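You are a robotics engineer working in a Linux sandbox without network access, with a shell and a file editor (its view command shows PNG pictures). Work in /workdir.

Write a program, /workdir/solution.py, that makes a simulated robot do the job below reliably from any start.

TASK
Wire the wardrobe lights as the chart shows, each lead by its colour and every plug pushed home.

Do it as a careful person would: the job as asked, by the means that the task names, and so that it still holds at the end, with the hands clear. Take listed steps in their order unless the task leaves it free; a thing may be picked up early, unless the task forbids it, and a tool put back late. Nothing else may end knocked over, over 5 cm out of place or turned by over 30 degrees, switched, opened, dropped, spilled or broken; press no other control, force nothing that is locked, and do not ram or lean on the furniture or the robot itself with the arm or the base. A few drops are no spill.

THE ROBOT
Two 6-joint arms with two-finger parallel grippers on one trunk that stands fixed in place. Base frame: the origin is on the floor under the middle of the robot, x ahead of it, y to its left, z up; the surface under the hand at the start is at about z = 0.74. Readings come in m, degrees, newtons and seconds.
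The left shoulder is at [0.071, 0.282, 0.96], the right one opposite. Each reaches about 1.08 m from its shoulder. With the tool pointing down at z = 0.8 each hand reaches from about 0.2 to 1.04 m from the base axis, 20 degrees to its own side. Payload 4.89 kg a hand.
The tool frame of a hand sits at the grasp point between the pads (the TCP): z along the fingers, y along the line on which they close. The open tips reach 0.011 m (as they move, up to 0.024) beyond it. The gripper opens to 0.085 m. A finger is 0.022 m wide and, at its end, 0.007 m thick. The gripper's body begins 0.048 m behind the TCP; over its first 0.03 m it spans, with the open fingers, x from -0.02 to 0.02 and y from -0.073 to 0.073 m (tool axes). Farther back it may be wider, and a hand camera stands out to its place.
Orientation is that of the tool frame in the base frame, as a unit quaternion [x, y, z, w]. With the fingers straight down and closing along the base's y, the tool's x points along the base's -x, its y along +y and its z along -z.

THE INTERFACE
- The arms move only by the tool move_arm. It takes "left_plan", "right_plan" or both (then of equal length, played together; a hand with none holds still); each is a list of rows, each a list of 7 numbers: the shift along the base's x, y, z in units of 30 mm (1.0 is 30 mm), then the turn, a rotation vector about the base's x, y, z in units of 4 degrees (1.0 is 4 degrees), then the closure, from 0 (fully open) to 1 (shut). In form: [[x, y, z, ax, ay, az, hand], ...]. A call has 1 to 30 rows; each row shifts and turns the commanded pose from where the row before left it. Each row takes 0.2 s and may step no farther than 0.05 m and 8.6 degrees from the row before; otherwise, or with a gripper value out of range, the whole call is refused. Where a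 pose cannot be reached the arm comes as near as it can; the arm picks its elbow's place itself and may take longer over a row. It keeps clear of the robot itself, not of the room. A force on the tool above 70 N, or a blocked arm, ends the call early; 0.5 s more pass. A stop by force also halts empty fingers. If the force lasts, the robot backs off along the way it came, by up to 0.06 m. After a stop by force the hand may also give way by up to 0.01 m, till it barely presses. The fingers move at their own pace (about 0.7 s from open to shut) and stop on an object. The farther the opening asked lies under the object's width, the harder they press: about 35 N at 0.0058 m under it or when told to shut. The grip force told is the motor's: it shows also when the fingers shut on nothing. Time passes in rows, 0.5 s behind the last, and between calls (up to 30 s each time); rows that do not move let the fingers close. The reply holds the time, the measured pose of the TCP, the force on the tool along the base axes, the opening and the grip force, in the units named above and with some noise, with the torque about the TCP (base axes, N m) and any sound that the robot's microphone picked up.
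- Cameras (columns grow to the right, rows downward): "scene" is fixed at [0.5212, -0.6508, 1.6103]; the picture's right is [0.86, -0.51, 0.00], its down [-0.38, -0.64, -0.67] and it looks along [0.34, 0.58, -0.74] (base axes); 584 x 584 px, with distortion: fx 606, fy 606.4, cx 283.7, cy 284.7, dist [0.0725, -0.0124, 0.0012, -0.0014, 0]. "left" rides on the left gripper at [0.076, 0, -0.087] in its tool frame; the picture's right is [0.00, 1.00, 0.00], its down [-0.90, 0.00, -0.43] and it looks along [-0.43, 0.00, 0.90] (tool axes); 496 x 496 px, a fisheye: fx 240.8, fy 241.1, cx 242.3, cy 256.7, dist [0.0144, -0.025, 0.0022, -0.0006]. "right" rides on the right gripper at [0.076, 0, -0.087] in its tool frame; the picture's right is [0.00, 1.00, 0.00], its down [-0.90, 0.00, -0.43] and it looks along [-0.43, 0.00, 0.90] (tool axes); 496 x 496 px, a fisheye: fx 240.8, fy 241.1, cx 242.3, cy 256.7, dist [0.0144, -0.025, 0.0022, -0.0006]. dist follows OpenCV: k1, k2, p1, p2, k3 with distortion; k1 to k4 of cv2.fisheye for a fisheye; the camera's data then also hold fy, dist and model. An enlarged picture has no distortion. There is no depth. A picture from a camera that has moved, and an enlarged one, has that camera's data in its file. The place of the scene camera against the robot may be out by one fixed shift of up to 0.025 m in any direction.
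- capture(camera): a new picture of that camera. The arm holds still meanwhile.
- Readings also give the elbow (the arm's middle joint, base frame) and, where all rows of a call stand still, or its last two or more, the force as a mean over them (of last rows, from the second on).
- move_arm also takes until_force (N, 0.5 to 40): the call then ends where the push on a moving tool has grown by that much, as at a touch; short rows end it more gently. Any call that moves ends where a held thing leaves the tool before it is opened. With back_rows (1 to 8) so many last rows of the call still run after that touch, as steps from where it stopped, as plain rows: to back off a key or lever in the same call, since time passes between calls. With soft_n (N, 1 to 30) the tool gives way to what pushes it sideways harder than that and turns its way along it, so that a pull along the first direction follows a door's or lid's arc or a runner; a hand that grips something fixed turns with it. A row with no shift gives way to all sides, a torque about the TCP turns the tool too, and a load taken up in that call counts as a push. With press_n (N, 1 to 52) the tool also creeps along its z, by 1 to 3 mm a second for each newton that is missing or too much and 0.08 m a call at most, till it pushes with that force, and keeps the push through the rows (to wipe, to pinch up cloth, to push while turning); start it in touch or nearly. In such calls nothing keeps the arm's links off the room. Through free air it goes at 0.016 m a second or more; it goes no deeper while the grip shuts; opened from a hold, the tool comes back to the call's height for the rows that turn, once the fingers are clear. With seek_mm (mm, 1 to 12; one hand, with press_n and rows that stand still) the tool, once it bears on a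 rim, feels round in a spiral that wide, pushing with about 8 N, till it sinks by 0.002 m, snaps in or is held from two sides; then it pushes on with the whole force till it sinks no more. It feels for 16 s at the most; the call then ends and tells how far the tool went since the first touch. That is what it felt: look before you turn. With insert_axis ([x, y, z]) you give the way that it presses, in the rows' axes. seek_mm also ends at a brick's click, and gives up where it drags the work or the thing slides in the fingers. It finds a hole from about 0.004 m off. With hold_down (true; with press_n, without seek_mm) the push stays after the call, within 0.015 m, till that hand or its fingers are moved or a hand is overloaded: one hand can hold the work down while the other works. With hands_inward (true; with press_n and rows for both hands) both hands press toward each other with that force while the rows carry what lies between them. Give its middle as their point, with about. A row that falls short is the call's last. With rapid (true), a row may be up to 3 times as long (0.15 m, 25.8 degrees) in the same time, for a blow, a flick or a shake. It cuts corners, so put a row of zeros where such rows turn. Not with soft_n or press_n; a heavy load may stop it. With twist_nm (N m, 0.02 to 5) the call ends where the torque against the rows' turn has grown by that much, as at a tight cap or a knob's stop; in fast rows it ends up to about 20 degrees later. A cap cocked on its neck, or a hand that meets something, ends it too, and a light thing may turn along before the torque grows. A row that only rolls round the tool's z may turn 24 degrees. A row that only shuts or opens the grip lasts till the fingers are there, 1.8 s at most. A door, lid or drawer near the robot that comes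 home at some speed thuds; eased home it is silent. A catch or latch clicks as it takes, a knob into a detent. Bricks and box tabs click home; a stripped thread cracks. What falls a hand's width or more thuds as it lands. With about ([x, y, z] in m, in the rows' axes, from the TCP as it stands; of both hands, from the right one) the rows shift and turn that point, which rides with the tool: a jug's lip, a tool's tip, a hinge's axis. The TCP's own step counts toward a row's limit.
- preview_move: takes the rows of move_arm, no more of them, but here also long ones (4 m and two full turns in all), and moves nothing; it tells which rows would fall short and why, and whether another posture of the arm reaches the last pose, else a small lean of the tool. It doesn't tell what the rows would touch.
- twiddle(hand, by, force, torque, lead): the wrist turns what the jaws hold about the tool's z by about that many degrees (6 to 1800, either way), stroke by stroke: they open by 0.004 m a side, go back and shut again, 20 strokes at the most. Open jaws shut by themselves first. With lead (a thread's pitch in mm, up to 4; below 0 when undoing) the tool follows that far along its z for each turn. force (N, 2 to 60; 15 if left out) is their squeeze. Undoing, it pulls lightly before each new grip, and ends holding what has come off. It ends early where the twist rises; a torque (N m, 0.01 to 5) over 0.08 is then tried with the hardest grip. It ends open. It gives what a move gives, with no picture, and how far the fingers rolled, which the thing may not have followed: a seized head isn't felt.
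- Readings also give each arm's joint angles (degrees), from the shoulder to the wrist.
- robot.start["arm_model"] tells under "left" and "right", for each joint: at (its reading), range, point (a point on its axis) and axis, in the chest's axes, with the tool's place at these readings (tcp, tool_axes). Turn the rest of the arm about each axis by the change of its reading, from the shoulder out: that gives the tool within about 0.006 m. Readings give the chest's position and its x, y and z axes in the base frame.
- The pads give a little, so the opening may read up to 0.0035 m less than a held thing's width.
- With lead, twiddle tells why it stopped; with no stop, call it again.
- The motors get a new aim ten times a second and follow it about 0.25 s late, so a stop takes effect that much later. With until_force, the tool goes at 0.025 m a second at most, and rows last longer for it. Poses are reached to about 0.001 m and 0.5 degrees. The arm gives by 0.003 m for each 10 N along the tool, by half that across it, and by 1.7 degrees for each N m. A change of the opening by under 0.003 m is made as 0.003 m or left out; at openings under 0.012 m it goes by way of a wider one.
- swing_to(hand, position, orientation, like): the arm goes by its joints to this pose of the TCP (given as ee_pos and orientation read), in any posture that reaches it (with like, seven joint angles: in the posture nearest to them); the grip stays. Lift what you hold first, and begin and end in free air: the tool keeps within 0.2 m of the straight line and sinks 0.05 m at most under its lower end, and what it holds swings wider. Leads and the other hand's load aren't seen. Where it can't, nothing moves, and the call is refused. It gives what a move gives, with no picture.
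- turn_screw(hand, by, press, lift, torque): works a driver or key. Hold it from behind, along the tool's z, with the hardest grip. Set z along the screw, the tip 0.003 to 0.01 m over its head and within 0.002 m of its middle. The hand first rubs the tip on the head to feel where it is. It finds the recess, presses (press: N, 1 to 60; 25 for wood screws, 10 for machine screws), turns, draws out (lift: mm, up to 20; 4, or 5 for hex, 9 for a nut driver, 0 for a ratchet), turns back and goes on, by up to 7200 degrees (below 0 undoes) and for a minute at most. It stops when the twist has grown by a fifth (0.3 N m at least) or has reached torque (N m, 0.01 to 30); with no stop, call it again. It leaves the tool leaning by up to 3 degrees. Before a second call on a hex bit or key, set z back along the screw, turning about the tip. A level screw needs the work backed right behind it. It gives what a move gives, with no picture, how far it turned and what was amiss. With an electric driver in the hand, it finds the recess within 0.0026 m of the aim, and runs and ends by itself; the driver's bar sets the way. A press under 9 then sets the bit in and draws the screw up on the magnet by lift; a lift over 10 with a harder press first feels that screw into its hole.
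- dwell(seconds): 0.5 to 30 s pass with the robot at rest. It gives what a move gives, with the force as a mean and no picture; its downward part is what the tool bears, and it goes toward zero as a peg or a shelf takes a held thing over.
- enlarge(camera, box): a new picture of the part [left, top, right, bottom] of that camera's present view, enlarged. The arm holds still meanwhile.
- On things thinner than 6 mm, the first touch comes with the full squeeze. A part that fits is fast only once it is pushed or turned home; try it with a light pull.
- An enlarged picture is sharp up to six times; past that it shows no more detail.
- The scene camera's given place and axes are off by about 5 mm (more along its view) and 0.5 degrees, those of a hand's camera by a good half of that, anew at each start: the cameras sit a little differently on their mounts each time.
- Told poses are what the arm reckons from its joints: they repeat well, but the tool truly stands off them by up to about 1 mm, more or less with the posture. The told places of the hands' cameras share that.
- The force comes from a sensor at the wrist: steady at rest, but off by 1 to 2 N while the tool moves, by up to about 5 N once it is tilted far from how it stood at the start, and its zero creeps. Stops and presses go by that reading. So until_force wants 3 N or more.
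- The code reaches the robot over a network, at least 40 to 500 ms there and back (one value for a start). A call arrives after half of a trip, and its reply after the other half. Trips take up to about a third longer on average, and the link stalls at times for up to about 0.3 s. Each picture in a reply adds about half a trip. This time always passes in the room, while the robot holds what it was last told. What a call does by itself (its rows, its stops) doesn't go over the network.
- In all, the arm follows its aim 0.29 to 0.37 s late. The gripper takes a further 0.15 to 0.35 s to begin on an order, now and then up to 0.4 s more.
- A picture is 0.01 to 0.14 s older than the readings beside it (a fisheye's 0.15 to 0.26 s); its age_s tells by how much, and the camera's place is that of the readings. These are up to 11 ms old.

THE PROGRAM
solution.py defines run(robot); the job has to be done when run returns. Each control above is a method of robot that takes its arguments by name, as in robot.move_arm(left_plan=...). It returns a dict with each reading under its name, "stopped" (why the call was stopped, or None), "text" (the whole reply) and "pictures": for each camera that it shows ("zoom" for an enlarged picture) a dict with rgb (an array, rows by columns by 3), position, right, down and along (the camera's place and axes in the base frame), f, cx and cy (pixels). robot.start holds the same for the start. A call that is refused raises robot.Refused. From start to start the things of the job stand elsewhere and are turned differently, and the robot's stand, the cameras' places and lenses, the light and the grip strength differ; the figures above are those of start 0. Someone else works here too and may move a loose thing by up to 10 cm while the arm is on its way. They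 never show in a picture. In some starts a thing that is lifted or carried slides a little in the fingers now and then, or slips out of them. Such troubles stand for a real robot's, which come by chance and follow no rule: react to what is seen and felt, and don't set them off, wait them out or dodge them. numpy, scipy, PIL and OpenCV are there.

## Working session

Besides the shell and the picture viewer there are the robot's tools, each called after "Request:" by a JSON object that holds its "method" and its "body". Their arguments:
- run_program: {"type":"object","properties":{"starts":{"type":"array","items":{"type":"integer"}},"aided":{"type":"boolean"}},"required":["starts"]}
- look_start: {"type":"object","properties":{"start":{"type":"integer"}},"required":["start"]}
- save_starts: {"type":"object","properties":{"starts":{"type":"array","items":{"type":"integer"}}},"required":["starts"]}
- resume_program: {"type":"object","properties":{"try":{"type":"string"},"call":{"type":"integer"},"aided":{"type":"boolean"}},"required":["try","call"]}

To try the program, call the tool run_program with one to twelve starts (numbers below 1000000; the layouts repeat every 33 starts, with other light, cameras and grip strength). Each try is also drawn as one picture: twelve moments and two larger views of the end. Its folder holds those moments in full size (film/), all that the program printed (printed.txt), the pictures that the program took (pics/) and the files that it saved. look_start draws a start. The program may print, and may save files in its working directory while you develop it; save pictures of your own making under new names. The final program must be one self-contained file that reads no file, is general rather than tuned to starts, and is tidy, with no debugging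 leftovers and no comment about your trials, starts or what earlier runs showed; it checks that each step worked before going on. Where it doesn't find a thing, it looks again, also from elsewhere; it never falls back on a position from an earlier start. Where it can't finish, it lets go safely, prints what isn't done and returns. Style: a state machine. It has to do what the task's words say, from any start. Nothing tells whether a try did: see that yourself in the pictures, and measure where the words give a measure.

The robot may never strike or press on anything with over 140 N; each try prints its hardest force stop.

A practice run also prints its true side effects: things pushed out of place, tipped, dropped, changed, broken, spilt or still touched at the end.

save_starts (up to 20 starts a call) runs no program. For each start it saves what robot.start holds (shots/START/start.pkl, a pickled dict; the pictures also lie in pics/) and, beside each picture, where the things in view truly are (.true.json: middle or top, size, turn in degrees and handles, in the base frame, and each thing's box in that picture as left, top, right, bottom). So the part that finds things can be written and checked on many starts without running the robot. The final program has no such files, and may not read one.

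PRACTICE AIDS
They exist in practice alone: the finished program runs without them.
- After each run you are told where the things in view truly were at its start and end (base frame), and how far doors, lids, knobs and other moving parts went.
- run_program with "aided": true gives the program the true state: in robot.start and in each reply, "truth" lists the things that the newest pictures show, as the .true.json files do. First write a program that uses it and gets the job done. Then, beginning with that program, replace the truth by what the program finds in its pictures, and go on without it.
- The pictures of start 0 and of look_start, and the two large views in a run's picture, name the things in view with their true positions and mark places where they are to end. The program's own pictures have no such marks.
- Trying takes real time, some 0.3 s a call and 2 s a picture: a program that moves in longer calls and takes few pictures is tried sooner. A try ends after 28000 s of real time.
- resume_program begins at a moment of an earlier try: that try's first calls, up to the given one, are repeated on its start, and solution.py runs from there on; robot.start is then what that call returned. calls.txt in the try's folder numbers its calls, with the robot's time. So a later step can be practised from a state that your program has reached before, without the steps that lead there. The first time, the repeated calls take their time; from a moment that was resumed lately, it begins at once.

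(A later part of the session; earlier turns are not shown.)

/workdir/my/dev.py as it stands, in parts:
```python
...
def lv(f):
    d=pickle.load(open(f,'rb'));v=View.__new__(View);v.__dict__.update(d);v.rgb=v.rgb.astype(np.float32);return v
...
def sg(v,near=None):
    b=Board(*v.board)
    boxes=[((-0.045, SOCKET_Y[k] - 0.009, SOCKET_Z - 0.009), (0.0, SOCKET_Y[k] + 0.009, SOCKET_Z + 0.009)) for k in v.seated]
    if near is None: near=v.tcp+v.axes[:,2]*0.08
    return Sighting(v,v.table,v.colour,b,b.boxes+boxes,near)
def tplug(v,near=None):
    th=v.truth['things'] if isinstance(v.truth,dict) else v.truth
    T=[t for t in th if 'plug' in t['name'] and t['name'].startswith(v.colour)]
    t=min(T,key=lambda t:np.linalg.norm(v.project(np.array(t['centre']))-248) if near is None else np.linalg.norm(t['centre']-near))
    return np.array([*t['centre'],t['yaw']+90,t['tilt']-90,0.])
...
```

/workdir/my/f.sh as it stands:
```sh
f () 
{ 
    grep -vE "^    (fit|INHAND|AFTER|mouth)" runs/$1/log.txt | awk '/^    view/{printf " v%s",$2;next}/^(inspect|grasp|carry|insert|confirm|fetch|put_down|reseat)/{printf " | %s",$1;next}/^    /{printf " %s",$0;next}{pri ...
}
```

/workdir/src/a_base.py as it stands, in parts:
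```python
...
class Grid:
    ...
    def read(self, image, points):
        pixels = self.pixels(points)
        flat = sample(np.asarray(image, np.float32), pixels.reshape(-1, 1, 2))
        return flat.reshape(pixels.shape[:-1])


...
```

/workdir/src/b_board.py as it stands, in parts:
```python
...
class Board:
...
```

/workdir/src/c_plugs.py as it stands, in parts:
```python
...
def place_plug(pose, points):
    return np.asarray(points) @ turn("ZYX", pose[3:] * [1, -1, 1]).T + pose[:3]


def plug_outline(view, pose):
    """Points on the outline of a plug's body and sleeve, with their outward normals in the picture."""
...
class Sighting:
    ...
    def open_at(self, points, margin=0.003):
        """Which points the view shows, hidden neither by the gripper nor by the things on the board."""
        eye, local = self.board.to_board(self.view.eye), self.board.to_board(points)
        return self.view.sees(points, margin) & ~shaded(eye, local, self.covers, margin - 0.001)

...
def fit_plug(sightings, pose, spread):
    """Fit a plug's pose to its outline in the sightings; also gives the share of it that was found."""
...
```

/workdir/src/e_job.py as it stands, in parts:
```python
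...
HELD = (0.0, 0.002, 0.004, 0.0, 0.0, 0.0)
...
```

```bash
cd /workdir && . my/f.sh; f 009_start20 520| grep -v review | head -36
```

```text
survey None sNone try t=0 call=0 v1 v2
calibrate None sNone try t=6 call=4 v3 v4 v5 v6 v7 v8 board [808.9 101.8 739.1] -0.11 [[-2.7, -1.4, 1. ]), [ 5.3, 1.7, -8.3])] ['black', 'yellow', 'red', 'blue']
read_chart None sNone try t=30 call=18 v9
search black s3 try1 t=42 call=23 v10 spotted [[-44.6, 299.9, 0. ]), [-38.9, 443.9, 0. ])] | inspect v11 | grasp v12 w 0.0128 at [-54.2 300.8 28.1] -4 18 [0.2 0.8 0.7] | carry w 0.0128 at [-46. 25. 51.9] 0 18 [ 0.5 0.3 -0.1] | insert v13 | put_down
search black s3 try2 t=88 call=41 v14 spotted [[-90.1, 27.8, 0. ]), [-74.6, 287.9, 40. ])] | inspect v15 | grasp v16 w 0.0133 at [-98.7 26.1 27.3] -4 18 [0.8 1.2 1.2] | carry w 0.0128 at [-45.2 24.8 50.4] 0 18 [ 0.6 0.9 -0.2] | insert v17 | put_down
search black s3 try3 t=124 call=59 v18 spotted [[-90.1, 27.8, 0. ]), [-74.6, 287.9, 40. ])] | inspect v19 v20 | fetch v21 STOP 3 F[-0.2, 1.2, 1.2]
search black s3 try4 t=166 call=76 v22 spotted [[-78.6, 319.8, -50. ]), [-46.7, 357.9, 30. ])] | inspect v23 | grasp v24 STOP 7 F[0.3, -0.3, 2.8] w 0.0133 at [-83.3 326.5 31.4] -47 18 [0. 0. 1.9] | carry w 0.0128 at [-45.9 24.8 55.3] 0 18 [-0.1 0.5 -0.1] | insert v25 push True -1.8:0 0.1:0 1.5:3 2.2:6 3.5:7 4.2:11 5.0:16 5.5:19 5.8:24 8.0:21 9.3:24! 9.4:-0 [ 0.5 -0.3 -2. ] | confirm v26
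search black s2 try1 t=229 call=108 v27 spotted [[-122.2, 121.8, 100. ]), [ 162.2, -123.7, 10. ])] | inspect v28 | grasp v29 w 0.0128 at [-120.5 112.9 27.5] 105 18 [-0.5 1.2 -0.3] | carry w 0.0133 at [-45.9 82.5 51. ] 0 18 [-0.1 0.8 -0.6] | insert v30 | put_down
search black s2 try2 t=269 call=126 v31 spotted [[-88.2, 87.8, 40. ]), [ 162.2, -123.7, 10. ])] | inspect v32 | grasp v33 w 0.0133 at [-95.9 81.5 27.6] 37 18 [0. 1.1 0.2] | carry w 0.0133 at [-44.8 82.6 51.7] 0 18 [ 0. 0.2 -0.1] | insert v34 push True -2.1:0 -0.1:-0 1.5:2 2.4:5 3.8:8 4.4:11 5.5:15 7.7:14 9.8:14! 9.8:-3 [ 2.8 -1.3 -0.9] | confirm v35
search yellow s4 try1 t=324 call=157 v36 spotted [[ 32.6, -297.9, 40. ]), [ 122.8, -409.8, 30. ])] | inspect v37 | grasp v38 w 0.0128 at [ 27. -303.5 27.4] 39 18 [0.6 0.4 1.3] | carry w 0.0128 at [-45.4 -21.6 50.9] 0 18 [0.8 0.4 0.5] | insert v39 push True -2.3:-0 -0.5:-0 1.4:2 2.9:5 3.7:8 4.4:11 6.8:10 9.4:11! 9.4:-2 [ 2.5 -0.6 0. ] | confirm v40
search yellow s7 try1 t=386 call=185 v41 spotted [[ 26.6, -329.9, -50. ])] | inspect v42 | grasp v43 w 0.0128 at [ 22. -321. 28.3] -49 18 [0.9 0.2 0.8] | carry w 0.0128 at [ -45.8 -216.4 51.5] 0 18 [1. 0.3 0.2] | insert v44 push True -1.5:-0 -0.1:0 1.9:3 3.0:4 4.1:7 5.3:10 7.6:9! 7.6:0 [-0.2 0.2 -0.1] | confirm v45
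search red s1 try1 t=445 call=213 v46 spotted [[117.4, 316.2, 10. ]), [ 81.1, 458.2, 0. ])] | inspect v47 | grasp v48 w 0.0128 at [108.8 315.1 27.5] 4 18 [0.2 0.9 0.2] | carry w 0.0128 at [-45.4 132.8 51.4] 0 18 [0.1 0.5 0. ] | insert v49 | put_down
search red s1 try2 t=494 call=231 v50 spotted [[-86.3, 131.8, -20. ]), [-16.7, 368. , 40. ])] | inspect v51 | grasp v52 w 0.0128 at [-96. 136.4 27.3] -19 18 [0.4 1.1 1.5] | carry w 0.0128 at [-46.2 133. 50.6] 0 18 [ 0.1 0.4 -0.4] | insert v53 | put_down
search red s1 try3 t=529 call=249 v54 spotted [[-88.3, 133.8, -20. ]), [-18.7, 364. , 40. ])] | inspect v55 v56 | fetch v57
search red s1 try4 t=566 call=266 v58 spotted [[-40.7, 359.9, 30. ]), [-20.7, 380. , -30. ])] | inspect v59 | grasp v60 w 0.0128 at [-48.4 356. 27.5] 25 18 [-0.2 1.3 1. ] | carry w 0.0128 at [-45.3 132.6 50.5] 0 19 [0.2 0.3 0.5] | insert v61 | put_down
search red s1 try5 t=610 call=284 v62 spotted [[-88.3, 135.8, -10. ]), [-22.7, 362. , 40. ])] | inspect v63 | grasp v64 w 0.0128 at [-96.6 137.1 27.3] -13 18 [ 0. -0.3 0.6] | carry w 0.0128 at [-45.3 132.6 51.4] 0 18 [0.4 0.6 0.3] | insert v65 push True -1.6:0 -0.2:-0 1.4:1 3.7:4 4.4:6 5.8:9 7.8:8 9.8:8! 9.9:-3 [ 2.8 -1.3 0. ] | confirm v66
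search red s0 try1 t=655 call=312 v67 spotted [[-22.7, 362. , 40. ])] | inspect v68 | grasp v69 w 0.0133 at [-30.3 356. 27.3] 37 18 [-0.4 0.7 0.4] | carry w 0.0133 at [-45.1 202.5 51. ] 0 18 [0.2 0.6 0.4] | insert v70 | put_down
search red s0 try2 t=698 call=330 v71 spotted [[-90.4, 201.8, -10. ])] | inspect v72 | grasp v73 w 0.0128 at [-100.6 204.1 27.6] -6 18 [0.1 0.4 1.3] | carry w 0.0128 at [-45.6 203.7 51.4] 0 18 [ 0.1 0.8 -0.1] | insert v74 | put_down
search red s0 try3 t=732 call=348 v75 spotted [[-90.4, 203.8, -10. ])] | inspect v76 | fetch v77 STOP 8 F[0.5, -0.3, 1.2]
search red s0 try4 t=764 call=364 v78 spotted [[-50.7, 381.9, 60. ])] | inspect v79 | grasp v80 w 0.0128 at [-53.7 375.7 27.3] 64 18 [-0.4 0.7 0.8] | carry w 0.0133 at [-45.4 203. 50.9] 0 18 [-0.4 0.6 0.5] | insert v81 | put_down
search red s0 try5 t=806 call=382 v82 spotted [[-90.4, 203.8, -10. ])] | inspect v83 | grasp v84 w 0.0133 at [-98.6 204.8 27.4] -6 18 [0. 0. 0.5] | carry w 0.0133 at [-45. 203. 51.1] 0 18 [ 0.3 0.4 -0.1] | insert v85 | put_down
search red s0 try6 t=840 call=400 v86 spotted [[-90.4, 203.8, -10. ])] | inspect v87 | fetch v88
search red s0 try7 t=870 call=415 v89 spotted [[-66.8, 389.9, 70. ])] | inspect v90 | grasp v91 w 0.0133 at [-70.7 379.9 27.5] 68 18 [-0.4 0.9 0.1] | carry w 0.0128 at [-46.8 202.5 51.1] 0 18 [-0.2 0.6 -0.3] | insert v92 | put_down
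search red s0 try8 t=911 call=433 v93 spotted [[-90.4, 203.8, -10. ])] | inspect v94 | grasp v95 w 0.0128 at [-100.2 204.5 27.7] -5 18 [0. 0.4 0. ] | carry w 0.0128 at [-45.8 202.5 51.4] 0 18 [ 0.3 1. -0.6] | insert v96 | put_down
search red s0 try9 t=946 call=451 v97 spotted [[-90.4, 203.8, -10. ])] | inspect v98 | fetch v99
search blue s5 try1 t=978 call=467 v100 spotted [[ 96.7, -375.8, -10. ]), [ -17.7, -160. , 40. ])] | inspect v101 | grasp v102 w 0.0128 at [ 88.8 -372.5 27.2] -12 18 [ 1.5 -0.3 0.9] | carry w 0.0128 at [-45.7 -68.6 50.8] 0 18 [ 1.6 -0.3 0.2] | insert v103 push True -1.7:0 0.3:-0 1.8:2 2.7:5 3.6:7 4.5:10 5.5:14 7.6:14 9.7:15! 9.6:-3 [ 2.7 0.5 -2.1] | confirm v104
search blue s6 try1 t=1045 call=496 v105 spotted [[ -43.7, -144.1, -50. ])] | inspect v106 | grasp v107 w 0.0128 at [ -47.5 -135.3 27.3] -54 18 [1.2 0.1 1.7] | carry w 0.0128 at [ -45.7 -151.8 50.3] 0 18 [1.5 0.3 0.3] | insert v108 push True -1.6:-0 0.5:1 1.6:4 2.4:6 3.9:9 4.1:12 4.8:16 5.7:20 9.0:16! 9.0:0 [-0.5 -0.2 -3.2] | confirm v109
finish black s3 try4 t=1116 call=540
real 1069 clock 1121.0
```

```bash
cd /workdir && sed -i '/    rod(BODY_FRONT, PLUG_TIP, 0.003, 0.003),/d' src/c_plugs.py && cat > my/t13.py <<'EOF'
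exec(open('my/dev.py').read())
R={}
for f in sorted(glob.glob(sys.argv[1]+'/v*_insert.pkl')):
    v=lv(f);c=v.tcp+v.axes@v.held[0];b=Board(*v.board);p=np.array([*c,b.yaw,0,0.]);S=sg(v,c);t=tplug(v,c)
    q,s=fit_plug([S],p,HELD);pts=plug_outline(v,q)[0];n=S.open_at(place_plug(q,pts),0.0015).sum()
    R.setdefault((f.split('/')[1],v.colour),[]).append([*(q-p)[1:3]*1000,s,n,*(t-q)[:3]*1000])
for k,r in R.items():
    r=np.array(r);print(k,len(r),'shift',r[:,:2].mean(0),r[:,:2].std(0),'share',r[:,2].min().round(2),'n',r[:,3].min(),'true-fit',r[:,4:].mean(0))
EOF
python3 my/t13.py 'runs/009_*'
```

```text
('009_start16', 'black') 2 shift [ 0.12 -0.38] [0.1  0.88] share 0.89 n 9.0 true-fit [ 1.17 -1.   -0.83]
('009_start16', 'yellow') 3 shift [-0.2  -0.28] [0.2  0.25] share 0.9 n 9.0 true-fit [0.94 0.23 0.39]
('009_start16', 'red') 4 shift [0.04 0.86] [0.19 2.46] share 0.33 n 8.0 true-fit [ 0.68 -0.9  -0.1 ]
('009_start16', 'blue') 2 shift [-0.25 -0.24] [0.02 0.03] share 1.0 n 9.0 true-fit [1.28 0.61 0.36]
('009_start20', 'black') 5 shift [-0.05  1.01] [0.23 0.8 ] share 0.89 n 7.0 true-fit [ 1.05  0.43 -0.2 ]
('009_start20', 'yellow') 2 shift [-0.03  0.34] [0.19 0.13] share 0.78 n 9.0 true-fit [ 1.89  0.68 -0.03]
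('009_start20', 'red') 10 shift [-0.04  0.7 ] [0.18 0.32] share 0.8 n 7.0 true-fit [0.87 0.35 0.1 ]
('009_start20', 'blue') 2 shift [0.03 0.66] [0.13 0.  ] share 0.89 n 9.0 true-fit [ 1.59  0.31 -0.14]
('009_start24', 'yellow') 2 shift [0.31 0.72] [0.04 0.29] share 0.89 n 9.0 true-fit [ 1.7  -0.58 -0.97]
('009_start24', 'black') 2 shift [-0.05 -0.11] [0.17 0.07] share 1.0 n 9.0 true-fit [ 1.53 -0.64  0.  ]
('009_start24', 'red') 1 shift [-0.07 -0.26] [0. 0.] share 0.92 n 12.0 true-fit [ 1.52 -0.47 -0.28]
('009_start24', 'blue') 3 shift [0.42 0.26] [0.13 0.08] share 0.78 n 7.0 true-fit [ 0.21 -0.79 -0.26]
('009_start3', 'black') 3 shift [-0.01  0.  ] [0.05 0.36] share 0.89 n 8.0 true-fit [ 1.23 -0.57  0.11]
('009_start3', 'yellow') 2 shift [-0.16  0.3 ] [0.12 0.13] share 1.0 n 9.0 true-fit [0.75 0.2  0.13]
('009_start3', 'blue') 2 shift [-0.01  0.55] [0.09 0.05] share 0.89 n 9.0 true-fit [ 0.82 -0.39  0.1 ]
('009_start3', 'red') 2 shift [ 0.25 -0.23] [0.49 0.16] share 0.7 n 8.0 true-fit [ 1.73 -1.14  0.41]
('009_start6', 'yellow') 2 shift [ 0.43 -0.38] [0.02 0.29] share 0.89 n 9.0 true-fit [ 0.71 -0.59  0.23]
('009_start6', 'black') 2 shift [-0.33 -0.53] [0.01 0.53] share 0.89 n 10.0 true-fit [2.14 0.15 0.11]
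('009_start6', 'red') 5 shift [-0.31 -0.13] [0.15 0.16] share 0.8 n 10.0 true-fit [ 2.27  0.54 -0.13]
('009_start6', 'blue') 3 shift [0.07 0.98] [0.39 1.34] share 0.67 n 8.0 true-fit [ 1.53 -0.01 -0.5 ]
('009_start8', 'yellow') 7 shift [-0.25  0.26] [0.21 0.52] share 0.78 n 8.0 true-fit [ 2.08 -0.49 -0.33]
('009_start8', 'black') 2 shift [-0.31 -0.36] [0.2  0.16] share 0.78 n 9.0 true-fit [ 1.58  0.18 -0.5 ]
('009_start8', 'blue') 8 shift [-0.13 -0.69] [0.49 1.31] share 0.67 n 8.0 true-fit [ 1.99 -0.78  1.33]
('009_start8', 'red') 3 shift [-0.52 -0.55] [0.06 0.22] share 0.89 n 8.0 true-fit [ 1.78  0.24 -0.51]
```

```bash
cd /workdir; ls; cat src/a_base.py; cat src/b_board.py
```

```text
my
pics
runs
shots
solution.py
src
start0
"""Wire the wardrobe lights: read the chart, then plug each lead in, end by end.

Lengths are in metres and angles in degrees. A hand's attitude is (yaw, lean): at (0, 0) the
fingers point down and the hand's camera is on the robot's side; lean tips the fingers ahead.
"""
from dataclasses import dataclass
from enum import Enum, auto
from itertools import product

import cv2
import numpy as np
from scipy.optimize import least_squares
from scipy.spatial.transform import Rotation

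HANDS = ("left", "right")
SIDE = {"left": 1.0, "right": -1.0}
COLOURS = ("red", "black", "yellow", "blue")
UP = np.array([0.0, 0.0, 1.0])
TABLE_Z = 0.74
TRAVEL_Z = TABLE_Z + 0.11

# A plug, measured along its axis from its middle.
PLUG_HALF = 0.0065
BODY_FRONT, BODY_REAR, BODY_ROUNDING = 0.014, -0.012, 0.0023
PLUG_TIP, PLUG_TAIL = 0.024, -0.024
CORD_RADIUS = 0.00225
CORD_LENGTH = 0.40

# The board, in its own frame: x into the devices from their faces, y to the left, z from the table.
SOCKET_Y = np.array([0.203, 0.1328, 0.0829, 0.025, -0.022, -0.069, -0.152, -0.217])
SOCKET_Z = 0.030
SOCKET_RADIUS = 0.003
BOARD_PARTS = (
    ("wood", (0.0, -0.250, 0.0), (0.140, 0.250, 0.008)),
    ("wood", (0.0, -0.250, 0.0), (0.330, -0.124, 0.008)),
    ("white", (0.0, -0.238, 0.0), (0.300, -0.194, 0.061)),
    ("white", (0.0, -0.174, 0.0), (0.180, -0.130, 0.061)),
    ("grey", (0.0, -0.092, 0.0), (0.060, 0.048, 0.058)),
    ("white", (0.0, 0.060, 0.0), (0.060, 0.156, 0.062)),
    ("dark", (0.0, 0.166, 0.0), (0.110, 0.236, 0.060)),
)
CHART_ROOM = ((0.25, -0.15, 0.0), (0.55, 0.345, 0.29))

# The gripper and the arm.
FULL_OPENING = 0.085
FINGER_TIP, PAD_HALF = 0.0235, 0.011
CAMERA_PLACE = np.array([0.076, 0.0, -0.087])
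CAMERA_AXES = np.array([[0.0, 1.0, 0.0], [-0.903, 0.0, -0.43], [-0.43, 0.0, 0.903]])
WRIST_BACK, WRIST_LINK, WRIST_ASIDE, ARM_LENGTH = 0.242, 0.0997, 0.1333, 0.817


# ---------------------------------------------------------------- geometry

def turn(axis, degrees):
    return Rotation.from_euler(axis, degrees, degrees=True).as_matrix()


def attitude(yaw, lean):
    """The tool's axes, as columns, for a yaw and a lean."""
    return turn("z", yaw) @ turn("y", -lean) @ np.diag([-1.0, 1.0, -1.0])


def heading(yaw):
    return np.array([np.cos(np.radians(yaw)), np.sin(np.radians(yaw)), 0.0])


def bearing(vector):
    return np.degrees(np.arctan2(vector[1], vector[0]))


def wrap(degrees):
    return (degrees + 180.0) % 360.0 - 180.0


def ramp(value, low, high):
    """0 at low, 1 at high and linear between them."""
    return np.clip((value - low) / (high - low), 0.0, 1.0)


def shaded(eye, points, boxes, margin):
    """Which points have one of the axis-aligned boxes between them and the eye."""
    ray = np.asarray(points - eye, np.float32)
    inverse = 1.0 / np.where(np.abs(ray) < 1e-9, np.float32(1e-9), ray)
    hit = np.zeros(ray.shape[:-1], bool)
    for low, high in boxes:
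        enter, leave = 0.0, 1.0
        for k in range(3):
            a = np.float32(low[k] - margin - eye[k]) * inverse[..., k]
            b = np.float32(high[k] + margin - eye[k]) * inverse[..., k]
            enter, leave = np.maximum(enter, np.minimum(a, b)), np.minimum(leave, np.maximum(a, b))
        hit |= enter < leave
    return hit


def box_distance(points, boxes):
    """Each point's distance from the nearest of the boxes; below 0 inside one."""
    nearest = np.full(points.shape[:-1], np.inf)
    for low, high in boxes:
        gap = np.maximum(np.subtract(low, points), np.subtract(points, high))
        distance = np.linalg.norm(np.maximum(gap, 0), axis=-1) + np.minimum(gap.max(-1), 0)
        nearest = np.minimum(nearest, distance)
    return nearest


def finger_tip(opening):
    """How far the finger tips stand beyond the TCP at this opening."""
    return FINGER_TIP - 0.057 * (1 - np.sqrt(1 - ((opening / 2 - 0.0058) / 0.0585) ** 2))


def gripper_boxes(opening):
    """The gripper's outline in the tool frame, without its camera."""
    inner, tip = opening / 2, finger_tip(opening)
    finger = (
        (0.011, inner, inner + 0.007, tip - 0.038, tip),
        (0.011, inner, inner + 0.013, tip - 0.046, tip - 0.006),
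        (0.015, inner - 0.002, inner + 0.034, tip - 0.062, tip - 0.042),
        (0.020, 0.5 * inner, max(inner + 0.036, 0.056), tip - 0.082, tip - 0.060),
    )
    boxes = [((-0.020, -0.073, -0.100), (0.020, 0.073, -0.050)),
             ((-0.056, -0.038, -0.200), (0.038, 0.038, -0.086))]
    for x, near, far, back, front in finger:
        boxes += [((-x, near, back), (x, far, front)), ((-x, -far, back), (x, -near, front))]
    return boxes


def gripper_points(opening):
    """Points all over the gripper and its camera, in the tool frame."""
    points = []
    for low, high in gripper_boxes(opening) + [((0.064, -0.014, -0.118), (0.096, 0.014, -0.088))]:
        ticks = [np.linspace(a, b, int((b - a) / 0.016) + 2) for a, b in zip(low, high)]
        points.append(np.stack(np.meshgrid(*ticks), -1).reshape(-1, 3))
    return np.concatenate(points)


# ---------------------------------------------------------------- pictures

class View:
    """A hand camera's picture with its camera model and the hand's pose at that moment."""

    def __init__(self, picture, tcp, axes, opening, mount_error):
        self.rgb = np.asarray(picture["rgb"], np.float32)
        self.tcp, self.axes, self.opening = tcp, axes, opening
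        self.eye = np.asarray(picture["position"], float) + axes @ mount_error
        u, _, v = np.linalg.svd(np.array([picture["right"], picture["down"], picture["along"]]))
        self.frame = u @ v
        self.focal = np.array([picture["f"], picture.get("fy", picture["f"])])
        self.centre = np.array([picture["cx"], picture["cy"]])
        self.fisheye = picture["dist"] if picture.get("model") == "fisheye" else None

    def project(self, points):
        q = (np.asarray(points) - self.eye) @ self.frame.T
        if self.fisheye is None:
            flat = q[..., :2] / np.maximum(q[..., 2:], 1e-6)
        else:
            radius = np.linalg.norm(q[..., :2], axis=-1, keepdims=True) + 1e-12
            angle = np.minimum(np.arctan2(radius, q[..., 2:]), 1.3)
            bend = sum(k * angle ** (2 * i + 2) for i, k in enumerate(self.fisheye))
            flat = q[..., :2] / radius * angle * (1 + bend)
        return flat * self.focal + self.centre

    def scale(self, points):
        """About how many pixels a metre spans at these points."""
        return self.focal[0] / np.linalg.norm(np.asarray(points) - self.eye, axis=-1)

    def sample(self, points, image=None):
        """The picture's values, or those of an image like it, at a 2-D array of 3-D points."""
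        return sample(self.rgb if image is None else image, self.project(points))

    def sees(self, points, margin=0.003):
        """Which points are in the picture and not behind the gripper."""
        pixels, size = self.project(points), np.array(self.rgb.shape[1::-1])
        inside = ((pixels > 2) & (pixels < size - 3)).all(-1)
        if self.fisheye is not None:
            inside &= np.linalg.norm(pixels - size / 2, axis=-1) < 0.51 * size[0]
        eye, points = (self.eye - self.tcp) @ self.axes, (points - self.tcp) @ self.axes
        return inside & ~shaded(eye, points, gripper_boxes(self.opening), margin)


def sample(image, pixels):
    pixels = np.asarray(pixels, np.float32)
    return cv2.remap(image, pixels[..., 0], pixels[..., 1], cv2.INTER_LINEAR,
                     borderMode=cv2.BORDER_REPLICATE)


def blur(image, sigma):
    return cv2.GaussianBlur(np.asarray(image, np.float32), (0, 0), sigma)


def disc(radius):
    size = 2 * int(round(radius)) + 1
    return cv2.getStructuringElement(cv2.MORPH_ELLIPSE, (size, size))


class Grid:
    """A map's cells over the table: rows run along x and columns along y."""

    def __init__(self, low, high, cell):
        self.low, self.cell = np.array(low[:2], float), cell
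        ticks = [np.arange(a, b, cell) for a, b in zip(low[:2], high[:2])]
        self.xy = np.stack(np.meshgrid(*ticks, indexing="ij"), -1)

    def points(self, z):
        return np.dstack([self.xy, np.full(self.xy.shape[:2], z)])

    def pixels(self, points):
        return ((np.asarray(points)[..., :2] - self.low) / self.cell)[..., ::-1]

    def read(self, image, points):
        pixels = self.pixels(points)
        flat = sample(np.asarray(image, np.float32), pixels.reshape(-1, 1, 2))
        return flat.reshape(pixels.shape[:-1])


def table_colour(rgb):
    """The colour of the green table top among these pixels."""
    rgb = rgb.reshape(-1, 3)
    log = np.log(rgb + 8)
    green = log[:, 1] - (log[:, 0] + log[:, 2]) / 2
    plain = (rgb.min(1) > 45) & (np.abs(log[:, 0] - log[:, 2]) < 0.3)
    return np.median(rgb[plain & (green >= np.percentile(green[plain], 55))], axis=0)


def tints(rgb, reference):
    """Redness, blueness and lightness against a reference colour, on a log scale."""
    log = np.log((rgb + 8) / (np.asarray(reference, np.float32) + 8))
    return log[..., 0] - log[..., 1], log[..., 2] - log[..., 1], log.mean(-1)


def table_likeness(rgb, table):
    red, blue, light = tints(rgb, table)
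    return ramp(np.hypot(red, blue), 0.11, 0.06) * ramp(light, -0.9, -0.7)


def colour_likeness(rgb, table, colour, span):
    """How much each pixel has a lead's colour; span is a plug's length in pixels."""
    red, blue, light = tints(rgb, table)
    likeness = {
        "red": ramp(red + 0.3 * np.minimum(blue, 0), 0.2, 0.8),
        "yellow": ramp(-blue - 0.8 * np.maximum(red - 0.3, 0), 0.2, 0.7),
        "blue": ramp(blue - red, 0.3, 1.0),
    }
    if colour in likeness:
        return np.float32(likeness[colour])
    square = np.ones((int(span) | 1,) * 2, np.uint8)
    ground = np.minimum(cv2.morphologyEx(blur(light, 1.0), cv2.MORPH_CLOSE, square), 0.1)
    coloured = blur(np.max(list(likeness.values()), axis=0), 1.0)
    return np.float32(ramp(ground - light, 0.2, 0.8) * ramp(coloured, 0.25, 0.05))


def steepest_fall(image, pixels, normals, reach):
    """Along each normal: how far off the image falls most steeply, and by how much it falls there."""
    offsets = np.arange(-reach - 3, reach + 3.1, 0.5)
    profile = sample(image, pixels[:, None] + offsets[:, None] * normals[:, None])
    slope = (profile[:, :-4] - profile[:, 4:])[:, 3:-3]
    best = slope[:, 1:-1].argmax(1) + 1
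    rows = np.arange(len(best))
    before, peak, after = (slope[rows, best + k] for k in (-1, 0, 1))
    fine = np.clip(0.5 * (before - after) / np.minimum(before - 2 * peak + after, -1e-9), -0.5, 0.5)
    return offsets[best + 5] + 0.5 * fine, profile[rows, best] - profile[rows, best + 10]


def fit_outline(shots, outline, place, start, spread, reaches, contrast):
    """Fit a rigid thing's pose to its edges in one or more pictures.

    shots are (view, image) pairs, each image high on the thing; outline(view, pose) gives points
    of the thing on its edge, with their outward normals in the picture; place(pose, points) puts
    them in the base frame; spread is how far the pose may lie from start. Returns the pose and
    the share of the outline that was found.
    """
    start, spread = np.array(start, float), np.array(spread, float)
    change, share = np.zeros(len(start)), 0.0
    for reach in reaches:
        found, count = [], 0
        for view, image in shots:
            points, normals = outline(view, start + change * spread)
            if len(points) < 4:
                continue
            pixels = view.project(place(start + change * spread, points))
            offset, fall = steepest_fall(image, pixels, normals, reach)
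            keep, count = fall > contrast, count + len(points)
            found.append((view, points[keep], normals[keep], ((pixels * normals).sum(1) + offset)[keep]))

        def misfit(trial):
            pose = start + trial * spread
            return np.concatenate([[]] + [(view.project(place(pose, points)) * normals).sum(1) - aim
                                          for view, points, normals, aim in found])

        def cost(trial):
            error, soft = misfit(trial), max(reach / 4, 1.0)
            return np.append(np.sign(error) * np.sqrt(np.log1p((error / soft) ** 2)), trial)

        change = least_squares(cost, change).x
        share = (np.abs(misfit(change)) < 2.0).sum() / max(count, 1)
    return start + change * spread, share


def find_mount_error(view, table):
    """How far the camera sits from its told place, from where the open fingers show over the table."""
    inner, tip = view.opening / 2, finger_tip(view.opening)
    edges = (((0.0093, inner + 0.0015, tip), (0.0093, inner + 0.006, tip)),
             ((-0.004, inner, tip), (0.008, inner, tip)),
             ((-0.0097, inner, tip - 0.018), (-0.0097, inner, tip - 0.007)))

    def place(shift, points):
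        return (points - shift) @ view.axes.T + view.tcp

    def outline(_, shift):
        points, normals = [], []
        for side in (1, -1):
            for ends in np.array(edges) * [1, side, 1]:
                along = np.diff(view.project(place(shift, ends)), axis=0)[0]
                points.append(np.linspace(*ends, 12))
                normals.append(np.tile(side * along[::-1] * [1, -1] / np.linalg.norm(along), (12, 1)))
        return np.concatenate(points), np.concatenate(normals)

    darkness = -blur(view.rgb.mean(2), 0.8) / np.mean(table)
    return fit_outline([(view, darkness)], outline, place, np.zeros(3), [0.004] * 3, (32, 12, 5, 3), 0.06)


# ---------------------------------------------------------------- the board and the chart

@dataclass
class Board:
    origin: np.ndarray
    yaw: float

    def __post_init__(self):
        self.axes = turn("z", self.yaw)
        self.ahead, self.left = self.axes[:, 0], self.axes[:, 1]
        self.boxes = [(low, high) for _, low, high in BOARD_PARTS]

    def to_base(self, points):
        return np.asarray(points) @ self.axes.T + self.origin

    def to_board(self, points):
        return (np.asarray(points) - self.origin) @ self.axes

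    def socket(self, index):
        return self.to_base([0.0, SOCKET_Y[index], SOCKET_Z])


def find_board(views, tables):
    """Match the board's pattern of wood and devices with the views, seen from above."""
    cell = 0.004
    grid = Grid((0.3, -0.8), (1.6, 0.8), cell)
    evidence = dict.fromkeys(("table", "wood", "white", "grey", "dark"), 0.0)
    for view, table in zip(views, tables):
        for height, kinds in ((0.005, ("table", "wood")), (0.06, ("white", "grey", "dark"))):
            points = grid.points(TABLE_Z + height)
            rgb, seen = view.sample(points), view.sees(points)
            red, blue, light = tints(rgb, table)
            green = table_likeness(rgb, table)
            likeness = {
                "table": green,
                "wood": ramp(red, 0.12, 0.2) * ramp(blue, -0.02, -0.12) * ramp(blue, -0.7, -0.5),
                "white": ramp(light, 0.05, 0.2) * (1 - green),
                "grey": ramp(blue, 0.08, 0.15) * ramp(light, -0.6, -0.4),
                "dark": ramp(light, -0.4, -0.7),
            }
            for kind in kinds:
                evidence[kind] = evidence[kind] + seen * (2 * likeness[kind] - 1)
    pattern = Grid((-0.1, -0.32), (0.4, 0.32), cell)
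    best = (-np.inf, None)
    for yaw in range(-12, 13, 2):
        local = pattern.points(0.004) @ turn("z", yaw)
        parts = {kind: box_distance(local, [b for k, *b in BOARD_PARTS if k == kind])
                 for kind in ("wood", "white", "grey", "dark")}
        devices = np.min([parts[kind] for kind in ("white", "grey", "dark")], axis=0)
        masks = {kind: parts[kind] < 0 for kind in ("white", "grey", "dark")}
        masks["wood"] = (parts["wood"] < 0) & (devices > 0.012)
        masks["table"] = (parts["wood"] > 0.004) & (parts["wood"] < 0.03)
        score = sum(cv2.matchTemplate(np.float32(evidence[kind]), np.float32(mask / mask.sum()),
                                      cv2.TM_CCORR) for kind, mask in masks.items())
        score = score / (len(masks) * len(views))
        row, column = np.unravel_index(score.argmax(), score.shape)
        if score[row, column] > best[0]:
            origin = np.append(grid.xy[row, column] - pattern.low, TABLE_Z)
            best = (score[row, column], Board(origin, float(yaw)))
    return best


def find_socket(view, board, expected, reach):
    """Where the socket's dark mouth shows on the devices' faces near the expected point, or None."""
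    cell = 0.00025
    ticks = np.arange(-reach - 0.005, reach + 0.005, cell)
    across, height = np.meshgrid(ticks, ticks)
    points = expected + across[..., None] * board.left + height[..., None] * UP
    light = blur(np.log(view.sample(points).mean(2) + 8), 1.5)
    angles = np.radians(np.arange(0, 360, 15))
    rim = np.stack([np.cos(angles), np.sin(angles)], 1)
    centres = np.stack(np.meshgrid(*[np.arange(20, len(ticks) - 20)] * 2), -1).reshape(-1, 1, 2)
    rise = (sample(light, centres + rim * (SOCKET_RADIUS + 0.001) / cell)
            - sample(light, centres + rim * (SOCKET_RADIUS - 0.001) / cell))
    score = np.clip(rise, -0.3, 0.3).mean(1)
    if score.max() < 0.12:
        return None
    column, row = centres[score.argmax(), 0]
    ring = SOCKET_RADIUS * (rim[:, :1] * board.left + rim[:, 1:] * UP)

    def place(offset, ring_points):
        return expected + offset[0] * board.left + offset[1] * UP + ring_points

    def outline(_, offset):
        tangent = view.project(place(offset, np.roll(ring, 1, 0))) - view.project(place(offset, np.roll(ring, -1, 0)))
        normals = tangent[:, ::-1] * [1, -1] / np.linalg.norm(tangent, axis=1, keepdims=True)
        outward = view.project(place(offset, ring)) - view.project(place(offset, 0.0))
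        return ring, normals * np.sign((normals * outward).sum(1, keepdims=True))

    darkness = -np.log(blur(view.rgb.mean(2), 0.7) + 8)
    offset, share = fit_outline([(view, darkness)], outline, place, (ticks[column], ticks[row]),
                                (0.002, 0.002), (3, 2), 0.1)
    return place(offset, 0.0) if share > 0.55 else None


def refine_board(board, views):
    """Fit the board to the sockets that these views show; None unless they show all of them."""
    sightings = []
    for view in views:
        for index in range(len(SOCKET_Y)):
            expected = board.socket(index)
            if view.sees(expected + np.outer([-0.012, 0.012], board.left)).all():
                mouth = find_socket(view, board, expected, 0.010)
                if mouth is not None:
                    sightings.append((view, index, view.project(mouth)))
    if len(sightings) < len(SOCKET_Y):
        return None

    def moved(change):
        return Board(board.origin + change[:3] * 0.001, board.yaw + change[3])

    def misfit(change):
        trial = moved(change)
        return np.concatenate([view.project(trial.socket(index)) - pixel for view, index, pixel in sightings])

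    change = least_squares(misfit, np.zeros(4), loss="soft_l1").x
    close = np.linalg.norm(misfit(change).reshape(-1, 2), axis=1) < 6
    matched = {index for (_, index, _), good in zip(sightings, close) if good}
    return moved(change) if len(matched) >= len(SOCKET_Y) - 1 else None


def read_chart(view):
    """The colours of the chart's plugs, in the order of the sockets, or None.

    A line across the chart's row of plugs meets eight strokes of colour with paper between them.
    """
    middle = view.rgb[120:-120, 120:-120].reshape(-1, 3)
    paper = np.median(middle[middle.mean(1) >= np.percentile(middle.mean(1), 70)], axis=0)
    red, blue, light = tints(blur(view.rgb, 0.8), paper)
    label = np.select([red > 0.55, blue < -0.4, blue - red > 0.55, light < -0.75, light > -0.4],
                      [COLOURS.index(c) for c in ("red", "yellow", "blue", "black")] + [-1], -2)
    votes, size = {}, label.shape[1]
    for slant in range(-15, 16, 3):
        warp = cv2.getRotationMatrix2D((size / 2, size / 2), slant, 1.0)
        turned = cv2.warpAffine(np.float32(label), warp, label.shape[::-1], flags=cv2.INTER_NEAREST,
                                borderValue=-2)
        for line in turned[::2, ::-1].astype(int):
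            starts = np.flatnonzero(np.diff(line, prepend=-3))
            strokes = [line[a] for a, b in zip(starts, starts[1:])
                       if line[a] >= 0 and 5 <= b - a <= 24
                       and -1 in line[max(a - 6, 0):a] and -1 in line[b:b + 6]]
            if sorted(strokes) == sorted(2 * list(range(len(COLOURS)))):
                votes[tuple(strokes)] = votes.get(tuple(strokes), 0) + 1
    if not votes or max(votes.values()) < max(8, 0.7 * sum(votes.values())):
        return None
    return [COLOURS[k] for k in max(votes, key=votes.get)]
```

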